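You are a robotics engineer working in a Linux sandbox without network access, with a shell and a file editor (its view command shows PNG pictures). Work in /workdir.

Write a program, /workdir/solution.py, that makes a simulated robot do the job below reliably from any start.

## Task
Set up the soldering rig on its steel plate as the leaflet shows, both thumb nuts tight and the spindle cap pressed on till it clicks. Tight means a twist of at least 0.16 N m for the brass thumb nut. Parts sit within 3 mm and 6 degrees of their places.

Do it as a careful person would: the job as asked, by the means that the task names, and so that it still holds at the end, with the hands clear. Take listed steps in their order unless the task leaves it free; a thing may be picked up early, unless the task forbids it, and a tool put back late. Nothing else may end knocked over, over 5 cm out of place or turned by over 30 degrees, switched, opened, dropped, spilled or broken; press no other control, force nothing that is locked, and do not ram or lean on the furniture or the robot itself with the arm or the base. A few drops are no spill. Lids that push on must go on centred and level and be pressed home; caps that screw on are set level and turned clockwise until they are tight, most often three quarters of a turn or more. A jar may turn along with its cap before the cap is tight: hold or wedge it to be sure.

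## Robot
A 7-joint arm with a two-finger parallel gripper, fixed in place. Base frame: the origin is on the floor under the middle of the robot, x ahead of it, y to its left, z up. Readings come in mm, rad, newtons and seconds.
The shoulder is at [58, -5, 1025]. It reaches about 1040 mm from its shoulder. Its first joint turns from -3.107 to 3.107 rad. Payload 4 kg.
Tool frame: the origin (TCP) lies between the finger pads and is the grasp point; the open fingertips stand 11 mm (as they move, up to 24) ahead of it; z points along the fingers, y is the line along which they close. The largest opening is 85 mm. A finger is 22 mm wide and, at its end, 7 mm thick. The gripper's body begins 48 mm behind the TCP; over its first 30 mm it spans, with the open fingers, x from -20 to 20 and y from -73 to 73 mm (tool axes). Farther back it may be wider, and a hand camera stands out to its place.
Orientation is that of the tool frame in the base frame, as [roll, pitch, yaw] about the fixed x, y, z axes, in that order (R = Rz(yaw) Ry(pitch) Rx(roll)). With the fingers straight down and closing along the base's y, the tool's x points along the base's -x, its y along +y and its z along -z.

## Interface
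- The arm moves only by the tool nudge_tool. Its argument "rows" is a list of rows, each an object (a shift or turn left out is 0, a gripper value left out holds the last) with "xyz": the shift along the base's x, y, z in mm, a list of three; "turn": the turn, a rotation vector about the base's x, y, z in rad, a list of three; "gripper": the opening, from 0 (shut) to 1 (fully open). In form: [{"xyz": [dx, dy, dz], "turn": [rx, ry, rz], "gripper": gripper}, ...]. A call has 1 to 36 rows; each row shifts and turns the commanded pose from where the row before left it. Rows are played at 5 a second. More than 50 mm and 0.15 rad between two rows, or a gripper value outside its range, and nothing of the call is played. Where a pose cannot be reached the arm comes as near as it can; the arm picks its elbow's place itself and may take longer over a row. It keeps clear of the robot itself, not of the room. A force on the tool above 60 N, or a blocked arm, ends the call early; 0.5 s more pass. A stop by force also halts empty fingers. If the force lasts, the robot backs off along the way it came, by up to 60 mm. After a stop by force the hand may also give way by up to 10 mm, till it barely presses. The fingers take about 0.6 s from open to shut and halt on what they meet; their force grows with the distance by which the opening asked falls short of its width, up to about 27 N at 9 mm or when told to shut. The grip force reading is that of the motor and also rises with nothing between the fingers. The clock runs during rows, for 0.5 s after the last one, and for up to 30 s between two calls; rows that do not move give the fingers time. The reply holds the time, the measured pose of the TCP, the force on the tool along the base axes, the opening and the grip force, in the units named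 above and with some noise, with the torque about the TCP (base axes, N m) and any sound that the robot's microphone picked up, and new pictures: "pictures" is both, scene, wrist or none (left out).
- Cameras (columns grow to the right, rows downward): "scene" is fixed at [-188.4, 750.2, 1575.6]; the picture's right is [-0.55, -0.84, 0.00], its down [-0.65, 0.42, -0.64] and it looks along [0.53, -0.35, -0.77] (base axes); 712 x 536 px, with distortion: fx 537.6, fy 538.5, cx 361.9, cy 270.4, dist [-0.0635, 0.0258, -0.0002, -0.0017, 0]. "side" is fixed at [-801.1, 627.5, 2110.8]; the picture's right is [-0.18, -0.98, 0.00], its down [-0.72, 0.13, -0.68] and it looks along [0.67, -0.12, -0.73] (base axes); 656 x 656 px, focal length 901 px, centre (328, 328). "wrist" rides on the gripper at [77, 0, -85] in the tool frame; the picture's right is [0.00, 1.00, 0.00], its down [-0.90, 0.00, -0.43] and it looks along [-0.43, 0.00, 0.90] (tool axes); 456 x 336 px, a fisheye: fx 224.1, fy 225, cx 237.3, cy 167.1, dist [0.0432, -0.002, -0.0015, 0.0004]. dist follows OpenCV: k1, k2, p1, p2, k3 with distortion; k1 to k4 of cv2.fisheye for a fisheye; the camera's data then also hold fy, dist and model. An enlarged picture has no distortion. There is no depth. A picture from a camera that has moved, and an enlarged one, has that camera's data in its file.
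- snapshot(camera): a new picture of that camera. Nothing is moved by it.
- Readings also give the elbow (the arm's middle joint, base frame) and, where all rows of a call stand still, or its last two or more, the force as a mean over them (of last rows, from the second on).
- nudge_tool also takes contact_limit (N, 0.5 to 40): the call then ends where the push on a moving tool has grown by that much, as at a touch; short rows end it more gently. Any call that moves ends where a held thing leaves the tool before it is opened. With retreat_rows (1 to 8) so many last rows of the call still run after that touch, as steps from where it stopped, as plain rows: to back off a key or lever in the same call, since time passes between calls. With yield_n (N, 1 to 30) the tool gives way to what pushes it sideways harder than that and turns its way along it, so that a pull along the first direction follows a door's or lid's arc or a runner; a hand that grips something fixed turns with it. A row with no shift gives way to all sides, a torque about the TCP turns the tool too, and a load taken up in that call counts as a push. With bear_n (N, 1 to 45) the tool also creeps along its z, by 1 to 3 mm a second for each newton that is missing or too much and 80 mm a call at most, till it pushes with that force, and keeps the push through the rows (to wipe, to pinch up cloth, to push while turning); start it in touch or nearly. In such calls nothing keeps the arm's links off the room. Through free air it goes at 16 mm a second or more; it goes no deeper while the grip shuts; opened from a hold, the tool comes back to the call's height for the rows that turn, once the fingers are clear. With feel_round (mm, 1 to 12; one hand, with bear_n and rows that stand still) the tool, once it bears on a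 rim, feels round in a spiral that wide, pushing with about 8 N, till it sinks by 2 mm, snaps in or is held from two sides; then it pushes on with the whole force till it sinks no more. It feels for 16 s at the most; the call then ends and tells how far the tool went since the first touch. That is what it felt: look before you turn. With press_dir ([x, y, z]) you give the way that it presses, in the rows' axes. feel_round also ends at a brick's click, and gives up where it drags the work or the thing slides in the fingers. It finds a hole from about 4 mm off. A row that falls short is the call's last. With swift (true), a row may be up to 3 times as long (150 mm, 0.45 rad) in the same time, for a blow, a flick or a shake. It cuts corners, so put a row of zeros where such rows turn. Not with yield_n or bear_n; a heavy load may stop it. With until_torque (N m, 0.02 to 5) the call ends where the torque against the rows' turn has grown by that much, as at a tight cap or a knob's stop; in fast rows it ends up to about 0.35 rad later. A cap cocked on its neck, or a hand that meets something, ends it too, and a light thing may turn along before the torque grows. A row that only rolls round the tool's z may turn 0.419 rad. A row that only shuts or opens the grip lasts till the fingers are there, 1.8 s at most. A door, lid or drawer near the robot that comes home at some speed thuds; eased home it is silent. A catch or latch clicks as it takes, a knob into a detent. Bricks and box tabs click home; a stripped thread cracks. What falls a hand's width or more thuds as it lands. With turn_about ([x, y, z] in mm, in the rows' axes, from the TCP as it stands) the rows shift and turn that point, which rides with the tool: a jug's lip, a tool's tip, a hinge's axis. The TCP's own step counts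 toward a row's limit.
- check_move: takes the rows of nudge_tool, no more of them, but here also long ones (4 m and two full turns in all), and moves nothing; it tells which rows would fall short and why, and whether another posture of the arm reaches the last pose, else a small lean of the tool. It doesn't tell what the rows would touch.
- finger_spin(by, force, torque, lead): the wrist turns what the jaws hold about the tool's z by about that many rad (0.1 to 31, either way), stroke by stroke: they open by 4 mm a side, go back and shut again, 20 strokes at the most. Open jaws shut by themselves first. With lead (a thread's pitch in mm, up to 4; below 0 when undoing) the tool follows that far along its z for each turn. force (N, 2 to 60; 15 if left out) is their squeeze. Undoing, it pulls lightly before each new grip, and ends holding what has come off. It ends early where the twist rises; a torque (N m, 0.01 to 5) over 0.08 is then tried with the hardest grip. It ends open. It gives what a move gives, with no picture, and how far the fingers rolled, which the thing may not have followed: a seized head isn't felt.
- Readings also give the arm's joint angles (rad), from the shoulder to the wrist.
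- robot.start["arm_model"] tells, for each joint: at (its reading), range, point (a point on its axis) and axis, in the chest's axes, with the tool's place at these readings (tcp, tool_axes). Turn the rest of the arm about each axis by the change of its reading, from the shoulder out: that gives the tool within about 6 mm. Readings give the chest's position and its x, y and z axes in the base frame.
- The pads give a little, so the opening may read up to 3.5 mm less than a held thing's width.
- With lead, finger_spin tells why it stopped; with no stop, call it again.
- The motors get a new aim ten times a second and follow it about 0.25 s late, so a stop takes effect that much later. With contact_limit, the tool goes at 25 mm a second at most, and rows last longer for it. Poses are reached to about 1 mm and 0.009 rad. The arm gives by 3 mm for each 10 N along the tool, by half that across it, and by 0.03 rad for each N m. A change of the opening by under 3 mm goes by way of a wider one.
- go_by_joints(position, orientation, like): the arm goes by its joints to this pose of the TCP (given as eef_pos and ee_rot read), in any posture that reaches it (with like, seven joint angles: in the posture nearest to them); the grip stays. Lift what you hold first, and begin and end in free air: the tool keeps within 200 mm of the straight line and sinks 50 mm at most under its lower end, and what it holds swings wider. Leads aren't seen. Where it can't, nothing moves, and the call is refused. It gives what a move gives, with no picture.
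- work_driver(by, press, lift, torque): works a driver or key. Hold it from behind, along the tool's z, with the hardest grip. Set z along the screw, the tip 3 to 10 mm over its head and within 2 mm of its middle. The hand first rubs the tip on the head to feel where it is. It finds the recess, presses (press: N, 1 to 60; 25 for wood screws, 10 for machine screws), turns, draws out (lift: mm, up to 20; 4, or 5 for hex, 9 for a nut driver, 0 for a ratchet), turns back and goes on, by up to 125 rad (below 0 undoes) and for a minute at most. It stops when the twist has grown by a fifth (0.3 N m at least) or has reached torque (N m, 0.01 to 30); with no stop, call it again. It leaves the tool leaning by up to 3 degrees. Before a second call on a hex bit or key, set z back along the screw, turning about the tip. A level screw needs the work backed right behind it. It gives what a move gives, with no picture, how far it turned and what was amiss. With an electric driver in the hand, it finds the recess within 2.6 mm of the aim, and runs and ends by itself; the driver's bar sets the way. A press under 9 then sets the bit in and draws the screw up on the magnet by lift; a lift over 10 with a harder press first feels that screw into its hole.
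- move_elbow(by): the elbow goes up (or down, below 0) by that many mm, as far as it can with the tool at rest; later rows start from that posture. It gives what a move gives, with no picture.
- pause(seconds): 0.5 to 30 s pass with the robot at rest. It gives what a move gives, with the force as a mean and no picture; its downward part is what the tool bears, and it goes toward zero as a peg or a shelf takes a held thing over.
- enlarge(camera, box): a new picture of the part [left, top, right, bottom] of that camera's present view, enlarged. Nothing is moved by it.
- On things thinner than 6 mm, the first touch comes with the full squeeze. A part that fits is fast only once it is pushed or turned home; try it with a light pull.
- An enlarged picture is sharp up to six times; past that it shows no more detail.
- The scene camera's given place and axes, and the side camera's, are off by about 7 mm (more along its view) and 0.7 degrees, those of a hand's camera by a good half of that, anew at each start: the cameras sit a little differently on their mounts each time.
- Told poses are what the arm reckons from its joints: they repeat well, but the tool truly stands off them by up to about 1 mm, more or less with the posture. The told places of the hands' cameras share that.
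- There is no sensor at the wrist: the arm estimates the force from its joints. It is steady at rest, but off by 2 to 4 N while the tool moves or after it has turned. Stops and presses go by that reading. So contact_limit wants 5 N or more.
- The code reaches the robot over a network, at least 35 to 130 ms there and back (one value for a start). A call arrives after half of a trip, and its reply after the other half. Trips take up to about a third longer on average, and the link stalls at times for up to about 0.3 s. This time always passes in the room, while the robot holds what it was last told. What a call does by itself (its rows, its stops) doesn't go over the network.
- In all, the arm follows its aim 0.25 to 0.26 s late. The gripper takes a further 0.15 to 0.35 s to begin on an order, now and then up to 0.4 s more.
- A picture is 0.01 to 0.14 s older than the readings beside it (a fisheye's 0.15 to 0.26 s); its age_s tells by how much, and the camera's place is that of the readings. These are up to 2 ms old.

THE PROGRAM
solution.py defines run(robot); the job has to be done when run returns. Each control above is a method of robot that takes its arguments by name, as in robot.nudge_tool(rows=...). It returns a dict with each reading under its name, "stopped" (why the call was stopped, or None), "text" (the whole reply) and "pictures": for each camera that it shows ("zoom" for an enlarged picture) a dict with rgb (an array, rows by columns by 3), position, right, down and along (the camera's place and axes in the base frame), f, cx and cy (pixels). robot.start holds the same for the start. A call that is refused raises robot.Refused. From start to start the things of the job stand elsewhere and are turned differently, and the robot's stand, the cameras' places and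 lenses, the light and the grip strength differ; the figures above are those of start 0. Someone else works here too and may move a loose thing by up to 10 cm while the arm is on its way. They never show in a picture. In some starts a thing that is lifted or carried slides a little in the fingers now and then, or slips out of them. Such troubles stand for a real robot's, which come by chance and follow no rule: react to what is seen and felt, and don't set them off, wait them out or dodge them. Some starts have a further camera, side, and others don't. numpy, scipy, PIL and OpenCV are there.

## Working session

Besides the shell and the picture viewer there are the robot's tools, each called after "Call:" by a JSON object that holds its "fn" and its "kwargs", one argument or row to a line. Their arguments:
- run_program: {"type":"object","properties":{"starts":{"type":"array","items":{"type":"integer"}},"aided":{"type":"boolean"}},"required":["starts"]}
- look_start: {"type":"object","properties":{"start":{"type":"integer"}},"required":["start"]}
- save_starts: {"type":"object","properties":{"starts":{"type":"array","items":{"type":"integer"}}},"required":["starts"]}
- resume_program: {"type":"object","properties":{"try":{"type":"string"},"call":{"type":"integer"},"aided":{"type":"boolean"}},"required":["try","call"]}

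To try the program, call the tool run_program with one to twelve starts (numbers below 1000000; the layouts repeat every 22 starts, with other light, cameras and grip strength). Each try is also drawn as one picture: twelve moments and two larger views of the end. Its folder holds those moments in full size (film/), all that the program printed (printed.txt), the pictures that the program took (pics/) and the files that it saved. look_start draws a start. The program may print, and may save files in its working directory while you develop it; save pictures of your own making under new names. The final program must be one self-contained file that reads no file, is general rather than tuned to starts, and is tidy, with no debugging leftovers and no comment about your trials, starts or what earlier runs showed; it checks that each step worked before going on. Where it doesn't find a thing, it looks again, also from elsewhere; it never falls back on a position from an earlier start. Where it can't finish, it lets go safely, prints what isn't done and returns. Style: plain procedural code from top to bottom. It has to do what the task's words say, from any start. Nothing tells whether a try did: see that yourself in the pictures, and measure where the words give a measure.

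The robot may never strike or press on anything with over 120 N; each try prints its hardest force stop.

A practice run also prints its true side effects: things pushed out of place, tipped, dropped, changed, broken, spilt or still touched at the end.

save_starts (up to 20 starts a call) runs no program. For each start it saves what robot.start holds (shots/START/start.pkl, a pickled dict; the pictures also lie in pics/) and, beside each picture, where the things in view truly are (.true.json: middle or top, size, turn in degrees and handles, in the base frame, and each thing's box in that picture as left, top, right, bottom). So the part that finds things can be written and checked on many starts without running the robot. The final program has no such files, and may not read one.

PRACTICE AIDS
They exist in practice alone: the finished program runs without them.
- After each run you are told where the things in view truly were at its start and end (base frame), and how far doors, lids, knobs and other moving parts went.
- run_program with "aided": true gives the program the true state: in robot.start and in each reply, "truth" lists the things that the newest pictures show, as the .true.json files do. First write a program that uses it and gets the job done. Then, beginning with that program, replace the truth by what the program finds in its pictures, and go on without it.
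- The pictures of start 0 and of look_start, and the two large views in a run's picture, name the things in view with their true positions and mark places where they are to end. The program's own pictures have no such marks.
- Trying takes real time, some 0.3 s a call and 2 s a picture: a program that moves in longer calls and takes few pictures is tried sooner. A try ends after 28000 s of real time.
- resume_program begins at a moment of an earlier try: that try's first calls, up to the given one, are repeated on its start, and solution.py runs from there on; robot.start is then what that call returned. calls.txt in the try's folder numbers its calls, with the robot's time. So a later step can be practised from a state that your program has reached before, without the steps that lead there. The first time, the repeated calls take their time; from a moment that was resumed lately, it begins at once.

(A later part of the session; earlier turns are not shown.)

View /workdir/pics/a.png

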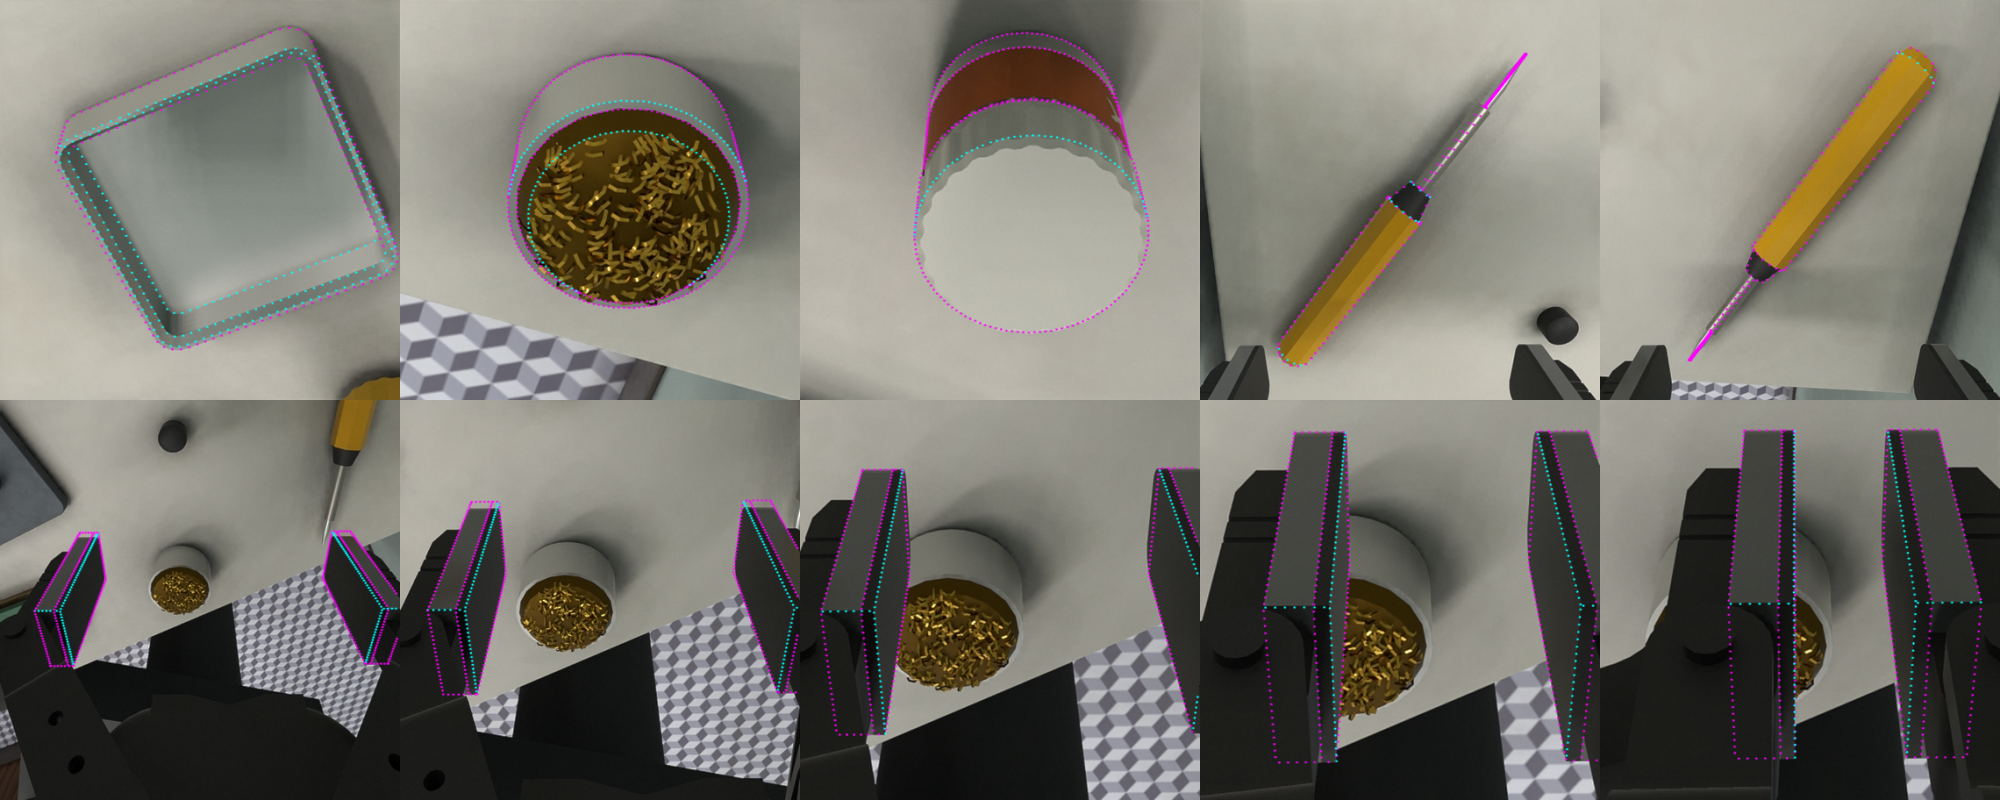

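```bash
cd /workdir; ls; ls src runs; cat src/10_geom.py; cat src/30_fit.py
```

```text
base.py
dev.py
exp.py
lib.py
m1.py
m2.py
m3.py
mount8.npy
pics
runs
shots
solution.py
src
start0
truth.py
runs:
002_start0
003_start0
004_start8
005_start8
006_start8
007_start8

src:
10_geom.py
30_fit.py
# ---------------------------------------------------------------- poses and meshes

def pose(position=(0, 0, 0), turn=(0, 0, 0)):
    """A 4x4 pose from a position and a rotation vector."""
    T = np.eye(4)
    T[:3, :3] = cv2.Rodrigues(np.array(turn, float))[0]
    T[:3, 3] = position
    return T


def flat(x, y, z, yaw=0.0):
    return pose((x, y, z), (0, 0, yaw))


def apply(T, points):
    return np.asarray(points, float) @ T[:3, :3].T + T[:3, 3]


def moved(T, shift=(0, 0, 0), turn=(0, 0, 0)):
    """T shifted along, and turned on the spot about, the axes of its parent frame."""
    out = pose(turn=turn) @ T
    out[:3, 3] = T[:3, 3] + shift
    return out


def turn_between(A, B):
    return Rotation.from_matrix(B[:3, :3] @ A[:3, :3].T).as_rotvec()


def yaw_of(T):
    return np.arctan2(T[1, 0], T[0, 0])


def lean_of(T):
    return np.arccos(np.clip(T[2, 2], -1, 1))


def wrap(angle):
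    return (angle + np.pi) % (2 * np.pi) - np.pi


def ring(a, b, r, z, x=0.0, y=0.0):
    """A level rectangle with half sides a and b and corner radius r."""
    quarter = np.repeat(np.arange(4), 9)
    angle = (quarter + np.tile(np.linspace(0, 1, 9), 4)) * np.pi / 2
    return np.c_[x + np.array([1, -1, -1, 1])[quarter] * (a - r) + r * np.cos(angle),
                 y + np.array([1, 1, -1, -1])[quarter] * (b - r) + r * np.sin(angle),
                 np.full(36, z)]


def skin(colour, rings, T=np.eye(4)):
    """Coloured triangles that join the rings, taken up the outside and down the inside."""
    colours = colour.split() if " " in colour else [colour] * (len(rings) - 1)
    out = []
    for low, high, name in zip(rings, rings[1:], colours):
        low, high = apply(T, low), apply(T, high)
        low_next, high_next = np.roll(low, -1, 0), np.roll(high, -1, 0)
        out += [(t, name) for t in np.stack([low, low_next, high_next], 1)]
        out += [(t, name) for t in np.stack([low, high_next, high], 1)]
    return out


def lathe(colour, profile, x=0.0, y=0.0, T=np.eye(4)):
    return skin(colour, [ring(r, r, r, z, x, y) for r, z in profile], T)


def block(colour, a, b, bottom, top, x=0.0, y=0.0, r=0.0, T=np.eye(4)):
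    return skin(colour, [ring(0, 0, 0, bottom, x, y), ring(a, b, r, bottom, x, y),
                         ring(a, b, r, top, x, y), ring(0, 0, 0, top, x, y)], T)


def patch(colour, a, b, r, z, x=0.0, y=0.0):
    """A flat mark on a top face, such as the mouth of a hole."""
    return skin(colour, [ring(a, b, r, z + 0.02, x, y), ring(0, 0, 0, z + 0.02, x, y)])


def mesh(triangles):
    """Faces and edges of a shape. An edge's weight says how plainly it shows as a crease."""
    tri = np.array([t for t, _ in triangles])
    colour = np.array([list(COLOURS).index(c) for _, c in triangles])
    normal = np.cross(tri[:, 1] - tri[:, 0], tri[:, 2] - tri[:, 0])
    area = np.linalg.norm(normal, axis=1)
    real = area > 1e-6
    tri, colour, normal, area = tri[real], colour[real], normal[real] / area[real, None], area[real]
    sides = {}
    for face, corners in enumerate((np.round(tri + 1e-5, 3) + 0.0).tolist()):
        for k in range(3):
            key = frozenset((tuple(corners[k]), tuple(corners[k - 1])))
            sides.setdefault(key, [tri[face, [k, k - 1]]]).append(face)
    ends = np.array([s[0] for s in sides.values()])
    faces = np.array([(s[1], s[-1]) for s in sides.values()])
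    bend = (normal[faces[:, 0]] * normal[faces[:, 1]]).sum(1)
    border = (faces[:, 0] == faces[:, 1]) | (colour[faces[:, 0]] != colour[faces[:, 1]])
    keep = border | (bend < 0.9999)
    return dict(tri=tri, colour=colour, normal=normal, area=area, ends=ends[keep], faces=faces[keep],
                crease=np.where(border, 1.0, 0.35 * (bend < 0.88))[keep],
                corners=np.unique(np.round(tri.reshape(-1, 3), 2), axis=0))


# ---------------------------------------------------------------- matching shapes to pictures

def project(view, points):
    """Pixels of points that are given in the camera's frame."""
    return view["f"] * points[..., :2] / np.maximum(points[..., 2:], 1e-3) + view["centre"]


def in_picture(view, pixels, margin=2):
    return ((pixels >= margin) & (pixels <= np.array(view["rgb"].shape[1::-1]) - 1 - margin)).all(-1)


def unhidden(points, bodies):
    """Which points the camera sees past the bodies, each a mesh with its pose in the camera's frame."""
    seen = points[:, 2] > 5
    rays = points[:, :2] / np.maximum(points[:, 2:], 1e-3)
    for shape, T in bodies:
        tri, normal = apply(T, shape["tri"]), shape["normal"] @ T[:3, :3].T
        offset = (tri[:, 0] * normal).sum(1)
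        front = (offset < 0) & (tri[:, :, 2].min(1) > 1)
        tri, normal, offset = tri[front], normal[front], offset[front]
        outline = tri[:, :, :2] / tri[:, :, 2:]
        low, high = outline.min(1), outline.max(1)
        i, k = np.nonzero((rays[:, :1] > low[:, 0]) & (rays[:, :1] < high[:, 0])
                          & (rays[:, 1:] > low[:, 1]) & (rays[:, 1:] < high[:, 1]))
        a = outline[k] - rays[i, None]
        b = np.roll(a, -1, 1)
        inside = (a[:, :, 0] * b[:, :, 1] - a[:, :, 1] * b[:, :, 0] <= 1e-12).all(1)
        along = np.minimum((points[i] * normal[k]).sum(1), -1e-9)
        seen[i[inside & (offset[k] / along < 1 - 0.4 / points[i, 2])]] = False
    return seen


def edge_points(view, shape, T, count, covers=()):
    """Evenly spread points on the edges that show: (points on the shape, pixels, normals, weights)."""
    front = (apply(T, shape["tri"][:, 0]) * (shape["normal"] @ T[:3, :3].T)).sum(1) < 0
    facing = front[shape["faces"]]
    weight = np.where(facing[:, 0] != facing[:, 1], 1.0, shape["crease"] * facing[:, 0])
    ends = apply(T, shape["ends"])
    weight *= ends[:, :, 2].min(1) > 5
    along = project(view, ends[:, 1]) - project(view, ends[:, 0])
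    length = np.linalg.norm(shape["ends"][:, 1] - shape["ends"][:, 0], axis=1) * (weight > 0)
    total = np.cumsum(length)
    spots = (np.arange(count) + 0.5) / count * total[-1]
    k = np.minimum(np.searchsorted(total, spots), len(total) - 1)
    share = ((total[k] - spots) / np.maximum(length[k], 1e-9))[:, None]
    points = shape["ends"][k, 0] * share + shape["ends"][k, 1] * (1 - share)
    pixels = project(view, apply(T, points))
    normals = along[k, ::-1] * [1, -1] / np.maximum(np.linalg.norm(along[k], axis=1), 1e-9)[:, None]
    keep = (weight[k] > 0) & in_picture(view, pixels) & unhidden(apply(T, points), [(shape, T), *covers])
    return points[keep], pixels[keep], normals[keep], weight[k][keep]


def sample(image, pixels):
    pixels = pixels.astype(np.float32)
    return cv2.remap(image, pixels[..., 0], pixels[..., 1], cv2.INTER_LINEAR, borderMode=cv2.BORDER_REPLICATE)


def slopes(rgb, blur):
    """Slopes across and down the picture, and the slope that its grain alone reaches."""
    smooth = cv2.GaussianBlur(np.sqrt(rgb.astype(np.float32) + 8), (0, 0), blur)
    across, down = (cv2.Sobel(smooth, cv2.CV_32F, dx, 1 - dx, scale=1 / 8) for dx in (1, 0))
    grain = np.percentile(np.sqrt((across[::3, ::3] ** 2 + down[::3, ::3] ** 2).sum(2)), 35)
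    return across, down, max(2.0 * float(grain), 0.05)


def edges_near(view, pixels, normals, reach):
    """Picture edges that run like the model's, along each normal: their offsets and their plainness."""
    steps = np.arange(-np.ceil(reach) - 1, np.ceil(reach) + 2)
    line = pixels[:, None] + steps[None, :, None] * normals[:, None]
    across, down, grain = view["slopes"]
    gx, gy = sample(across, line), sample(down, line)
    slope = np.sqrt(((gx * normals[:, None, :1] + gy * normals[:, None, 1:]) ** 2).sum(2))
    aligned = slope ** 2 / ((gx ** 2 + gy ** 2).sum(2) + 1e-9)
    before, here, after = slope[:, :-2], slope[:, 1:-1], slope[:, 2:]
    peak = (here > before) & (here >= after) & in_picture(view, line[:, 1:-1])
    offset = steps[1:-1] + peak * 0.5 * (before - after) / np.minimum(before - 2 * here + after, -1e-9)
    plain = peak * aligned[:, 1:-1] ** 3 * here ** 2 / (here ** 2 + (2 * grain) ** 2)
    return offset, plain * (0.5 + 0.5 * here / (here.max(1, keepdims=True) + 1e-9))


def fit(terms, spread, blurs, count=400):
    """Find the parameters that lay the shapes' edges on the pictures' edges.

    A term is (view, mesh, parameters -> pose in the camera's frame, covering bodies); spread is how far each
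    parameter may be off, and blurs are the shrinking distances (mm) within which edges attract.
    """
    x = np.zeros(len(spread))
    stiffness = np.diag(1 / np.square(spread))
    for blur in blurs:
        matches = []
        for view, shape, place, covers in terms:
            T = place(x)
            points, pixels, normals, weight = edge_points(view, shape, T, count, covers)
            if len(points) < 8:
                continue
            size = np.median(apply(T, points)[:, 2]) / view["f"]
            width = max(blur / size, 0.7)
            rates = [((project(view, apply(place(x + step), points)) - pixels) * normals).sum(1) / step.sum()
                     for step in np.diag(spread) * 1e-3]
            matches.append((*edges_near(view, pixels, normals, 3 * width), np.array(rates).T, weight, width))
        change = np.zeros(len(x))
        for _ in range(6):
            A, b = stiffness.copy(), -stiffness @ x
            for offset, plain, rates, weight, width in matches:
                pull = plain * np.exp(-0.5 * ((offset - (rates @ change)[:, None]) / width) ** 2)
                total = pull.sum(1) + 1e-9
                trust = weight * total / (total + 0.3) / (4 + 2 * width ** 2)
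                A += rates.T @ (trust[:, None] * rates)
                b += rates.T @ (trust * (pull * offset).sum(1) / total)
            change = np.linalg.solve(A, b)
        x = x + change
    return x


def support(view, shape, T, covers=(), slack=0.45):
    """The share of the shape's visible edges that the picture confirms, and how many points that rests on."""
    points, pixels, normals, weight = edge_points(view, shape, T, 400, covers)
    if len(points) < 8:
        return 0.0, 0
    width = max(slack * view["f"] / np.median(apply(T, points)[:, 2]), 1.0)
    offset, plain = edges_near(view, pixels, normals, 2 * width)
    found = (plain * np.exp(-0.5 * (offset / width) ** 2)).max(1)
    return float(found @ weight / weight.sum()), len(points)
```

```bash
cd /workdir; cat base.py; cat dev.py; cat lib.py; cat truth.py
```

```text
import numpy as np, cv2, pickle, time
from scipy.spatial.transform import Rotation as Rot
np.set_printoptions(precision=2, suppress=True, linewidth=200)
class S: pass
def rz(a): return Rot.from_rotvec([0,0,a]).as_matrix()
def ry(a): return Rot.from_rotvec([0,a,0]).as_matrix()
def hand(psi,tilt=0): return rz(psi)@ry(-tilt)@np.diag([-1.,1,-1])
def upd(r):
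    S.r=r; S.p=np.array(r['eef_pos']); S.R=Rot.from_euler('xyz',r['ee_rot']).as_matrix(); return r
def init(robot):
    S.robot=robot; upd(robot.start); S.cp=S.p.copy(); S.cR=S.R.copy(); S.log=[]
def rows_to(p,R,step=45,turn=0.14,via=None):
    d=np.array(p,float)-S.cp; w=Rot.from_matrix(R@S.cR.T).as_rotvec()
    if via is not None: w=np.array([0,0,via],float)
    n=max(1,int(np.ceil(max(np.linalg.norm(d)/step,np.linalg.norm(w)/turn))))
    return [dict(xyz=list(d/n),turn=list(w/n)) for _ in range(n)]
def go(p,R,step=45,grip=None,still=0,via=None,quiet=False,**kw):
    rows=rows_to(p,R,step,via=via)+[dict(xyz=[0,0,0]) for _ in range(still)]
    if grip is not None: rows[0]['gripper']=grip
    for i in range(0,len(rows),36):
        r=upd(S.robot.nudge_tool(rows=rows[i:i+36],**kw))
    S.cp=np.array(p,float); S.cR=R
    if not quiet: print('go',S.cp,'err',S.p-S.cp,np.degrees(Rot.from_matrix(S.R@R.T).as_rotvec()),'q',r['joint angles'],'F',r['ft_force'],'w',r['width'],r['stopped'],'t',r['clock'])
    return r
def grip(g,n=4):
    r=upd(S.robot.nudge_tool(rows=[dict(gripper=g)]+[dict(xyz=[0,0,0])]*(n-1))); print('grip',g,r['width'],r['gripper_force'],r['ft_force'],r['clock']); return r
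def wrist_px(P):
    c=S.robot.start['pictures']['wrist']
    Pt=S.R.T@(np.array(P,float)-S.p)-[77,0,-85]
    Q=np.array([[0,1,0],[-.9022,0,-.4312],[-.4312,0,.9022]])@Pt
    r=np.hypot(Q[0],Q[1]); th=np.arctan2(r,Q[2]); k=c['dist']; td=th*(1+k[0]*th**2+k[1]*th**4+k[2]*th**6+k[3]*th**8)
    return np.array([c['cx']+c['f']*td*Q[0]/max(r,1e-9),c['cy']+c['fy']*td*Q[1]/max(r,1e-9)])
def zoom(P,half,tag=''):
    u,v=wrist_px(P)
    return zoombox([u-half,v-half,u+half,v+half],tag)
def zoombox(b,tag='',cam='wrist'):
    H,W=S.robot.start["pictures"][cam]["rgb"].shape[:2]; b=np.clip(b,0,[W,H,W,H])
    r=S.robot.enlarge(camera=cam,box=[int(round(x)) for x in b])
    z=r['pictures']['zoom']; z=dict(z,tag=tag,cam=cam,box=b,p=r.get('eef_pos',S.p),rot=r.get('ee_rot',S.r['ee_rot']),truth=r.get('truth'),width=S.r['width'],q=S.r['joint angles'])
    S.log.append(z); print('zoom',len(S.log),tag,r['text'][:40].replace('\n',' '),z['f'],z['cx'],z['cy'],z['rgb'].shape,list(r)); return z
def snap(cam='wrist',tag=''):
    r=S.robot.snapshot(camera=cam); z=dict(r['pictures'][cam],tag=tag,cam=cam,p=S.p,rot=S.r['ee_rot'],truth=r.get('truth'),width=S.r['width']); S.log.append(z); return z
def dump(): pickle.dump(S.log,open('log.pkl','wb'))
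def zoomP(pts,tag='',pad=1.15):
    uv=np.array([wrist_px(p) for p in pts]); lo,hi=uv.min(0),uv.max(0); c=(lo+hi)/2; h=max(38,(hi-lo).max()/2*pad)
    return zoombox([c[0]-h,c[1]-h,c[0]+h,c[1]+h],tag)
def boxpts(c,size,yaw):
    return [np.array(c)+rz(np.radians(yaw))@(np.array(size)/2*[a,b,d]) for a in(-1,1) for b in(-1,1) for d in(-1,1)]
def az(p): return np.arctan2(p[1]+5,p[0]-58)
def gorel(p,rel,tilt=0,**kw):
    psi=az(p)+np.radians(rel)
    dpsi=psi-S.psi; S.psi=psi
    if tilt==0 and S.cR[2,2]<-0.999:
        R=hand(psi); 
        if not hasattr(S,'lev'): S.lev=1; go(S.cp,hand(psi-dpsi),quiet=True)
        return go(p,R,via=dpsi,**kw)
    return go(p,hand(psi,tilt),**kw)
import numpy as np, cv2, pickle, glob, json, time, sys
from scipy.spatial.transform import Rotation
from lib import mont
np.set_printoptions(precision=2, suppress=True, linewidth=200)
COLOURS={k:0 for k in 'black steel grey white brass sponge amber wood red orange blue green wool shiny'.split()}
exec(open('/workdir/src/10_geom.py').read()); exec(open('/workdir/src/30_fit.py').read())
def mkview(z):
    T=np.eye(4); T[:3,:3]=Rotation.from_matrix(np.c_[z['right'],z['down'],z['along']]).as_matrix(); T[:3,3]=z['position']
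    H=np.eye(4); H[:3,:3]=Rotation.from_euler('xyz',z['rot']).as_matrix(); H[:3,3]=z['p']
    return dict(rgb=z['rgb'],f=z['f'],centre=np.array([z['cx'],z['cy']]),told=T,hand=H,slopes=slopes(z['rgb'],1.0),tag=z['tag'],width=z['width'])
def draw(view,items,scale=1,covers=(),img=None):
    im=view['rgb'][...,::-1].copy() if img is None else img
    if scale!=1 and img is None: im=cv2.resize(im,None,fx=scale,fy=scale,interpolation=cv2.INTER_CUBIC)
    for shape,T in items:
        p,px,n,w=edge_points(view,shape,T,500,covers)
        for q,ww in zip(px,w): cv2.circle(im,tuple(int(v) for v in np.round(((q+.5)*scale-.5)*16)),10,(255,0,255) if ww>.5 else (255,255,0),-1,cv2.LINE_AA,4)
    return im
def ortho(view,T,half,res,z=0):
    X,Y=np.meshgrid(np.arange(-half[0],half[0],res),np.arange(half[1],-half[1],-res))
    return sample(view['rgb'][...,::-1].copy(),project(view,apply(T,np.stack([X,Y,X*0+z],-1))))
inv=np.linalg.inv
def fitdims(views,build,dims,P0,mount=None,blurs=(3,2,1.2,.7,.4,.25,.2),ps=(2,2,.3,.001,.001,.03),vs=.5,count=900,ms=1e-4,quiet=False):
    """dims: name->(value,sigma)."""
    names=list(dims); d0=np.array([dims[k][0] for k in names],float); ds=np.array([dims[k][1] for k in names],float)
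    mount=np.zeros(6) if mount is None else mount; nd=len(names); nv=len(views)
    spread=np.r_[ds,ps,np.array([5,5,5,.01,.01,.01])*ms,np.tile([vs]*3+[vs*.002]*3,nv)]; x=np.zeros(len(spread)); K=np.diag(1/spread**2)
    def place(x,i):
        m=mount+x[nd+6:nd+12]; e=x[nd+12+6*i:nd+18+6*i]
        return inv(moved(views[i]['told'],e[:3],e[3:])@pose(m[:3],m[3:]))@moved(P0,x[nd:nd+3],x[nd+3:nd+6])
    mk=lambda d:mesh(build(**dict(zip(names,d))))
    for blur in blurs:
        sh=mk(d0+x[:nd]); D=[]
        from scipy.spatial import cKDTree
        raw=lambda d:np.array([t for t,_ in build(**dict(zip(names,d)))]).reshape(-1,3)
        r0=raw(d0+x[:nd]); idx=cKDTree(r0).query(sh['ends'])[1]
        for j in range(nd):
            d=d0+x[:nd]; d[j]+=0.01; D.append((raw(d)-r0)[idx]/.01)
        M=[]
        for i,v in enumerate(views):
            T=place(x,i); pts,px,nr,w=edge_points(v,sh,T,count)
            if len(pts)<8: continue
            a=sh['ends'][:,0]; ab=sh['ends'][:,1]-a
            t=np.clip(((pts[:,None]-a)*ab).sum(2)/(ab**2).sum(1),0,1); k=np.linalg.norm(a+t[...,None]*ab-pts[:,None],axis=2).argmin(1); t=t[np.arange(len(k)),k][:,None]
            J=np.zeros((len(pts),len(x)))
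            for j in range(nd): J[:,j]=((project(v,apply(T,pts+.01*(D[j][k,0]*(1-t)+D[j][k,1]*t)))-px)*nr).sum(1)/.01
            for j in list(range(nd,nd+12))+list(range(nd+12+6*i,nd+18+6*i)):
                s=np.zeros(len(x)); s[j]=max(spread[j]*1e-3,1e-7); J[:,j]=((project(v,apply(place(x+s,i),pts))-px)*nr).sum(1)/s[j]
            width=max(blur*v['f']/np.median(apply(T,pts)[:,2]),.7)
            M.append((*edges_near(v,px,nr,3*width),J,w,width))
        ch=np.zeros(len(x))
        for _ in range(8):
            A,b=K.copy(),-K@x
            for o,pl,J,w,width in M:
                pull=pl*np.exp(-.5*((o-(J@ch)[:,None])/width)**2); tot=pull.sum(1)+1e-9; tr=w*tot/(tot+.3)/(1+width**2)
                A+=J.T@(tr[:,None]*J); b+=J.T@(tr*(pull*o).sum(1)/tot)
            ch=np.linalg.solve(A,b)
        x=x+ch
    sh=mk(d0+x[:nd])
    if not quiet:
        print(' '.join(f'{k}={v:.2f}' for k,v in zip(names,d0+x[:nd])))
        print('  pose',x[nd:nd+3],np.degrees(x[nd+3:nd+6]),'view shifts',np.abs(x[nd+12:].reshape(-1,6)[:,:3]).max(0),'support',np.array([support(v,sh,place(x,i))[0] for i,v in enumerate(views)]))
    return sh,[place(x,i) for i in range(nv)],mount+x[nd+6:nd+12]
def campose(v,m): return v['told']@pose(m[:3],m[3:])
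def tri(obs,m,P=np.eye(4)):
    A=np.zeros((3,3)); b=np.zeros(3)
    for v,px in obs:
        C=inv(P)@campose(v,m); d=C[:3,:3]@np.r_[(np.array(px)-v['centre'])/v['f'],1]; d/=np.linalg.norm(d); N=np.eye(3)-np.outer(d,d); A+=N; b+=N@C[:3,3]
    return np.linalg.solve(A,b)
def ground(v,px,m,z,P=np.eye(4)):
    C=inv(P)@campose(v,m); d=C[:3,:3]@np.r_[(np.array(px)-v['centre'])/v['f'],1]; return C[:3,3]+d*(z-C[2,3])/d[2]
def ruler(im,half,res,step):
    im=im.copy()
    for k in np.arange(-(half[0]//step)*step,half[0],step):
        u=int((k+half[0])/res); cv2.putText(im,'%g'%k,(u-10,10),0,.35,(0,255,255)); cv2.line(im,(u,12),(u,20),(0,255,255))
    for k in np.arange(-(half[1]//step)*step,half[1],step):
        u=int((half[1]-k)/res); cv2.putText(im,'%g'%k,(0,u+3),0,.35,(0,255,255)); cv2.line(im,(22,u),(30,u),(0,255,255))
    return im
import cv2, numpy as np, glob, json
def mont(ims,cols,w=None,h=None):
    ims=[cv2.imread(i) if isinstance(i,str) else i for i in ims]
    if w is None:
        w=max(i.shape[1] for i in ims); h=max(i.shape[0] for i in ims)
    out=[]
    for i in ims:
        if i.ndim==2: i=cv2.cvtColor(i,cv2.COLOR_GRAY2BGR)
        s=min(w/i.shape[1],h/i.shape[0])
        if abs(s-1)>1e-6: i=cv2.resize(i,(int(i.shape[1]*s),int(i.shape[0]*s)),interpolation=cv2.INTER_AREA if s<1 else cv2.INTER_CUBIC)
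        o=np.zeros((h,w,3),np.uint8); o[:i.shape[0],:i.shape[1]]=i; out.append(o)
    while len(out)%cols: out.append(np.zeros_like(out[0]))
    return np.vstack([np.hstack(out[i:i+cols]) for i in range(0,len(out),cols)])
import json, glob, numpy as np
def truth(i):
    T={}
    for f in glob.glob(f'/workdir/shots/{i}/pics/*.true.json'):
        for t in json.load(open(f))['things']: T[(t['name'],tuple(t['centre']))]=t
    return list(T.values())
```

```bash
cd /workdir; cat m1.py; cat m2.py; cat m3.py
```

```text
from dev import *
L=pickle.load(open('runs/006_start8/log.pkl','rb')); V=[mkview(z) for z in L[:8]]
V+=[mkview(z) for z in pickle.load(open('runs/007_start8/log.pkl','rb')) if z['tag'].startswith('feat')]
def plate(sx1,sx2,sy,sr,sh,st,sc,sb,bx,by,br,bh,bi,bc,fx,fy,fo,fi,fh,fc,r1x,r1y,r1o,r1i,r1h,r2x,r2y,r2o,r2i,r2h,rc,p1,p2,py,pr,ph,pt,cr):
    t=10
    m=block('steel',120,88,0,t,r=cr)
    for x in (sx1,sx2): m+=lathe('steel grey grey grey',[(sr,t),(sr,sb),(sr,sh-sc),(st,sh),(0,sh)],x,sy)
    m+=lathe('steel grey grey black',[(br,t),(br,bh),(bc,bh),(bi,bh-(bc-bi)),(bi,t)],bx,by)
    m+=skin('steel',[ring(fo,fo,2.5,t,fx,fy),ring(fo,fo,2.5,fh,fx,fy),ring(fi+fc,fi+fc,1,fh,fx,fy),ring(fi,fi,0,fh-fc,fx,fy),ring(fi,fi,0,t,fx,fy)])
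    m+=lathe('steel',[(r1o,t),(r1o,r1h),(r1i+rc,r1h),(r1i,r1h-rc),(r1i,t)],r1x,r1y)+lathe('steel',[(r2o,t),(r2o,r2h),(r2i+rc,r2h),(r2i,r2h-rc),(r2i,t)],r2x,r2y)
    for x in (p1,p2): m+=lathe('steel grey grey',[(pr,t),(pr,ph-2),(pt,ph),(0,ph)],x,py)
    return m
d=dict(sx1=-100,sx2=24,sy=-48,sr=3,sh=51,st=2,sc=2,sb=40,bx=86,by=-44,br=10,bh=24,bi=4.2,bc=5.4,fx=-84,fy=22,fo=30,fi=27.4,fh=14,fc=1.4,r1x=-8,r1y=22,r1o=26.5,r1i=23.5,r1h=16,r2x=62,r2y=22,r2o=20,r2i=17,r2h=16,rc=1.5,p1=22,p2=54,py=72,pr=3,ph=18,pt=1.8,cr=8)
P0=flat(392.7,341.2,740,np.radians(-46.8))
sh,Ts,m=fitdims(V,plate,{k:(v,.3) for k,v in d.items()},P0,mount=np.array([-5.6,1.6,-7.1,-.001,.0033,.004]),ms=1,blurs=(.5,.4,.3,.2,.15,.15),count=2500)
print(m[:3],np.degrees(m[3:])); np.save('mount8.npy',m)
cv2.imwrite('pics/a.png',mont([draw(V[8+i],[(sh,Ts[8+i])],1,img=np.clip(V[8+i]['rgb'][...,::-1]*1.5,0,255).astype('u1')) for i in (0,3,6,9,12,15,16,19)],4))
from dev import *
L=pickle.load(open('runs/006_start8/log.pkl','rb')); V=[mkview(z) for z in L]; m=np.load('mount8.npy')
def vs(tag,k=0): return [v for v in V if v['tag'].endswith(tag)][4*k:4*k+4]
out=[]; sel=sys.argv[1:]
def one(tag,build,d,P0,k=0,blurs=(1,.8,.6,.4,.3,.2,.15),s=.5,idx=(1,),ps=(1,1,.2,.001,.001,.03),vsh=.3):
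    if sel and tag.split()[0] not in sel: return
    print(tag); W=vs(tag,k); sh,Ts,_=fitdims(W,build,{k:(v,s) for k,v in d.items()},P0,m,blurs=blurs,ps=ps,vs=vsh)
    for i in idx: out.append(draw(W[i],[(sh,Ts[i])]))
R=np.radians
def carrier(t,hx,hr,bx,by,ba,bb,bh,fx,fa,fy,fb,fh):
    m=block('green',75,28,0,t)+patch('black',hr,hr,hr,t,hx)+patch('black',hr,hr,hr,t,-hx)
    for a in(1,-1):
        for b in(1,-1):
            m+=skin('green',[ring(ba,bb,0,t,a*bx,b*by),ring(ba-.9,bb-.9,0,bh,a*bx,b*by),ring(0,0,0,bh,a*bx,b*by)])
            m+=skin('green',[ring(fa,fb,0,t,a*fx,b*fy),ring(fa-.9,fb-.9,0,fh,a*fx,b*fy),ring(0,0,0,fh,a*fx,b*fy)])
    return m
one('carrier plate',carrier,dict(t=6,hx=62,hr=3.6,bx=51.3,by=11.6,ba=5,bb=4.3,bh=9,fx=30,fa=10,fy=26.5,fb=1.6,fh=9),flat(261.2,248.9,754,R(-50.4)),blurs=(.5,.4,.3,.25),ps=(1,1,.5,.001,.001,.03))
def board(a,b,t,x1,y1,a1,b1,h1,x2,y2,a2,h2,x3,y3,a3,b3,h3):
    return block('blue',a,b,0,t)+block('grey',a1,b1,t,h1,x1,y1)+block('black',a2,a2,t,h2,x2,y2)+block('grey',a3,b3,t,h3,x3,y3)
one('board',board,dict(a=46,b=24.5,t=.9,x1=-25,y1=14.5,a1=11,b1=5.5,h1=3,x2=-25,y2=-2,a2=7,h2=2.2,x3=30,y3=12.5,a3=6,b3=6.5,h3=2.6),flat(196.5,493,756,R(-46.8)),blurs=(.5,.4,.3,.2),ps=(1,1,.5,.001,.001,.03))
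def clamp(tail,front,b,h,hr,nose,nb,nt,nu):
    m=block('red',(front+tail)/2,b,0,h,(front-tail)/2)+patch('black',hr,hr,hr,h)
    T=pose(turn=(0,np.pi/2,0))
    return m+skin('red',[ring((h-nu)/2,b,0,front,-(h+nu)/2),ring((nt-nu)/2,nb,0,nose,-(nt+nu)/2),ring(0,0,0,nose,-(nt+nu)/2)],T)
for k,c in enumerate(((124,479),(174,426))):
    one('clamp',clamp,dict(tail=9,front=14.3,b=7,h=8,hr=4,nose=23,nb=6.5,nt=3,nu=1),flat(*c,753,R(133.2))@flat(-7,0,0),k=k,idx=(1,) if k==0 else ())
one('spacer',lambda r,h,c,i:lathe('black',[(0,0),(r,0),(r,h),(c,h),(i,h-1),(i,1)]),dict(r=8,h=18,c=4.5,i=3.5),flat(201,612,740))
one('spindle',lambda r0,c0,c1,cr,r,h,rt,hc:lathe('grey',[(0,0),(r0,0),(r0,c0),(cr,c0),(cr,c1),(r,c1),(r,h-hc),(rt,h),(0,h)]),dict(r0=4,c0=10,c1=13,cr=8,r=4,h=54,rt=2.7,hc=2),flat(242,558,740),idx=(1,))
one('spool',lambda r,f,w,h,c,i:lathe('blue blue blue grey blue blue blue blue black',[(0,0),(r,0),(r,f),(w,f),(w,h-f),(r,h-f),(r,h),(c,h),(i,h-1),(i,1)]),dict(r=24,f=2,w=20,h=28,c=5.6,i=4.5),flat(545,382,740))
one('dish',lambda a,r,h,i,c,f:skin('grey',[ring(0,0,0,0),ring(a,a,r,0),ring(a,a,r,h),ring(c,c,r-a+c,h),ring(i,i,r-a+i,h-1.5),ring(i,i,r-a+i,f),ring(0,0,0,f)]),dict(a=27,r=5,h=13,i=24.5,c=26,f=2),flat(362.2,553.8,740,R(-50.15)),blurs=(.25,.2,.15,.1),idx=(1,))
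one('sponge',lambda a,r,h:block('sponge',a,a,0,h,r=r),dict(a=23.5,r=4,h=18),flat(278,629,740,R(122)))
one('tin',lambda r,h,i,d,e:lathe('grey grey grey wool wool',[(0,0),(r,0),(r,h),(i,h),(d,e),(0,30)]),dict(r=23,h=25.5,i=21.3,d=18.7,e=29),flat(373.3,104.6,740),blurs=(.4,.3,.2,.15))
one('jar',lambda r,l0,l1,c0,c,h:lathe('white white orange white white white white',[(0,0),(r,0),(r,l0),(r,l1),(r,c0),(c,c0),(c,h),(0,h)]),dict(r=16.5,l0=5,l1=25,c0=27,c=17.3,h=39),flat(561.4,227.5,740),blurs=(.4,.3,.2))
def cradle(t,hx,hr,u0,u1,v,top,w):
    m=block('grey',40,14,0,t)+patch('black',hr,hr,hr,t,hx)+patch('black',hr,hr,hr,t,-hx)
    for a in(1,-1):
        for b in(1,-1):
            lo=ring((u1-u0)/2,7,0,t,a*(u0+u1)/2,b*7); hi=lo.copy(); hi[:,2]=v+(top-v)*np.abs(lo[:,1])/14
            m+=skin('grey',[lo,hi,hi*0+hi.mean(0)])
    return m
one('cradle',cradle,dict(t=6,hx=16,hr=3.6,u0=31.5,u1=37.5,v=22,top=35,w=0),flat(642,269.5,740,R(-30.7)),blurs=(1.5,1,.8,.6,.4,.3,.2),idx=(0,1))
def iron(x0,x1,x2,x3,x4,x5,r,r0,r3,r4,zc,r2):
    T=pose((0,0,zc),(0,np.pi/2,0))
    return lathe('amber amber amber black black black grey grey grey',[(0,x0),(r0,x0),(r,x1),(r,x2),(r2,x2),(r3,x3),(r4,x3),(r4,x4),(r4-1,x4),(.3,x5)],T=T)
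one('cordless iron',iron,dict(x0=-90.5,x1=-86,x2=18,x3=30,x4=71,x5=90.5,r=9.6,r0=7,r3=5.5,r4=3.2,zc=9.5,r2=9),flat(518,31,740,R(193)),blurs=(1.5,1,.7,.5,.3),idx=(0,2),s=1)
one('nut',lambda r,z0,h,i:lathe('brass brass brass brass brass black',[(0,0),(7,0),(7,z0),(r,z0),(r,h),(i,h),(i,0)]),dict(r=11.7,z0=3.5,h=13,i=3.2),flat(104,558,740))
W=vs('cap'); c=tri([(W[0],(68,222)),(W[3],(244,392))],m); print(c)
one('cap',lambda r,h,d:lathe('black',[(0,0),(r,0),(r,h),(0,d)]),dict(r=8.5,h=12,d=13.5),flat(c[0],c[1],740),idx=(3,))
cv2.imwrite('pics/a.png',mont(out,5,400,400))
from dev import *
V=[mkview(z) for r in ('006','007') for z in pickle.load(open(f'runs/{r}_start8/log.pkl','rb')) if z['tag']=='fing']; m=np.load('mount8.npy')
def fingers(w,tip,L,a,b,y0,x0):
    out=[]
    for s in (1,-1):
        T=pose((x0,y0+s*w/2,tip-L/2),(-s*np.pi/2,0,0))
        out+=skin('black black grey grey',[ring(0,0,0,0),ring(11,L/2,0,0),ring(11,L/2,0,a),ring(11,L/2,0,b),ring(0,0,0,b)],T)
    return out
out=[]
for v in V:
    w=v['width']; tip=-33+np.sqrt(57.5**2-(w/2-5.5)**2)
    if w<1: continue
    print(w,round(tip,2),(inv(v['hand'])@campose(v,m))[:3,3],end=' ')
    sh,Ts,_=fitdims([v],fingers,dict(w=(w,1),tip=(tip,2),L=(37.5,1),a=(1.3,.3),b=(7,.5),y0=(0,1),x0=(0,.001)),v['hand'],m,blurs=(.8,.6,.4,.3,.2,.15),ps=[1e-5]*6,vs=1e-4)
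    out.append(draw(v,[(sh,Ts[0])]))
cv2.imwrite('pics/a.png',np.vstack([cv2.imread('pics/b.png'),mont(out[4:9],5,400,400)]))
```

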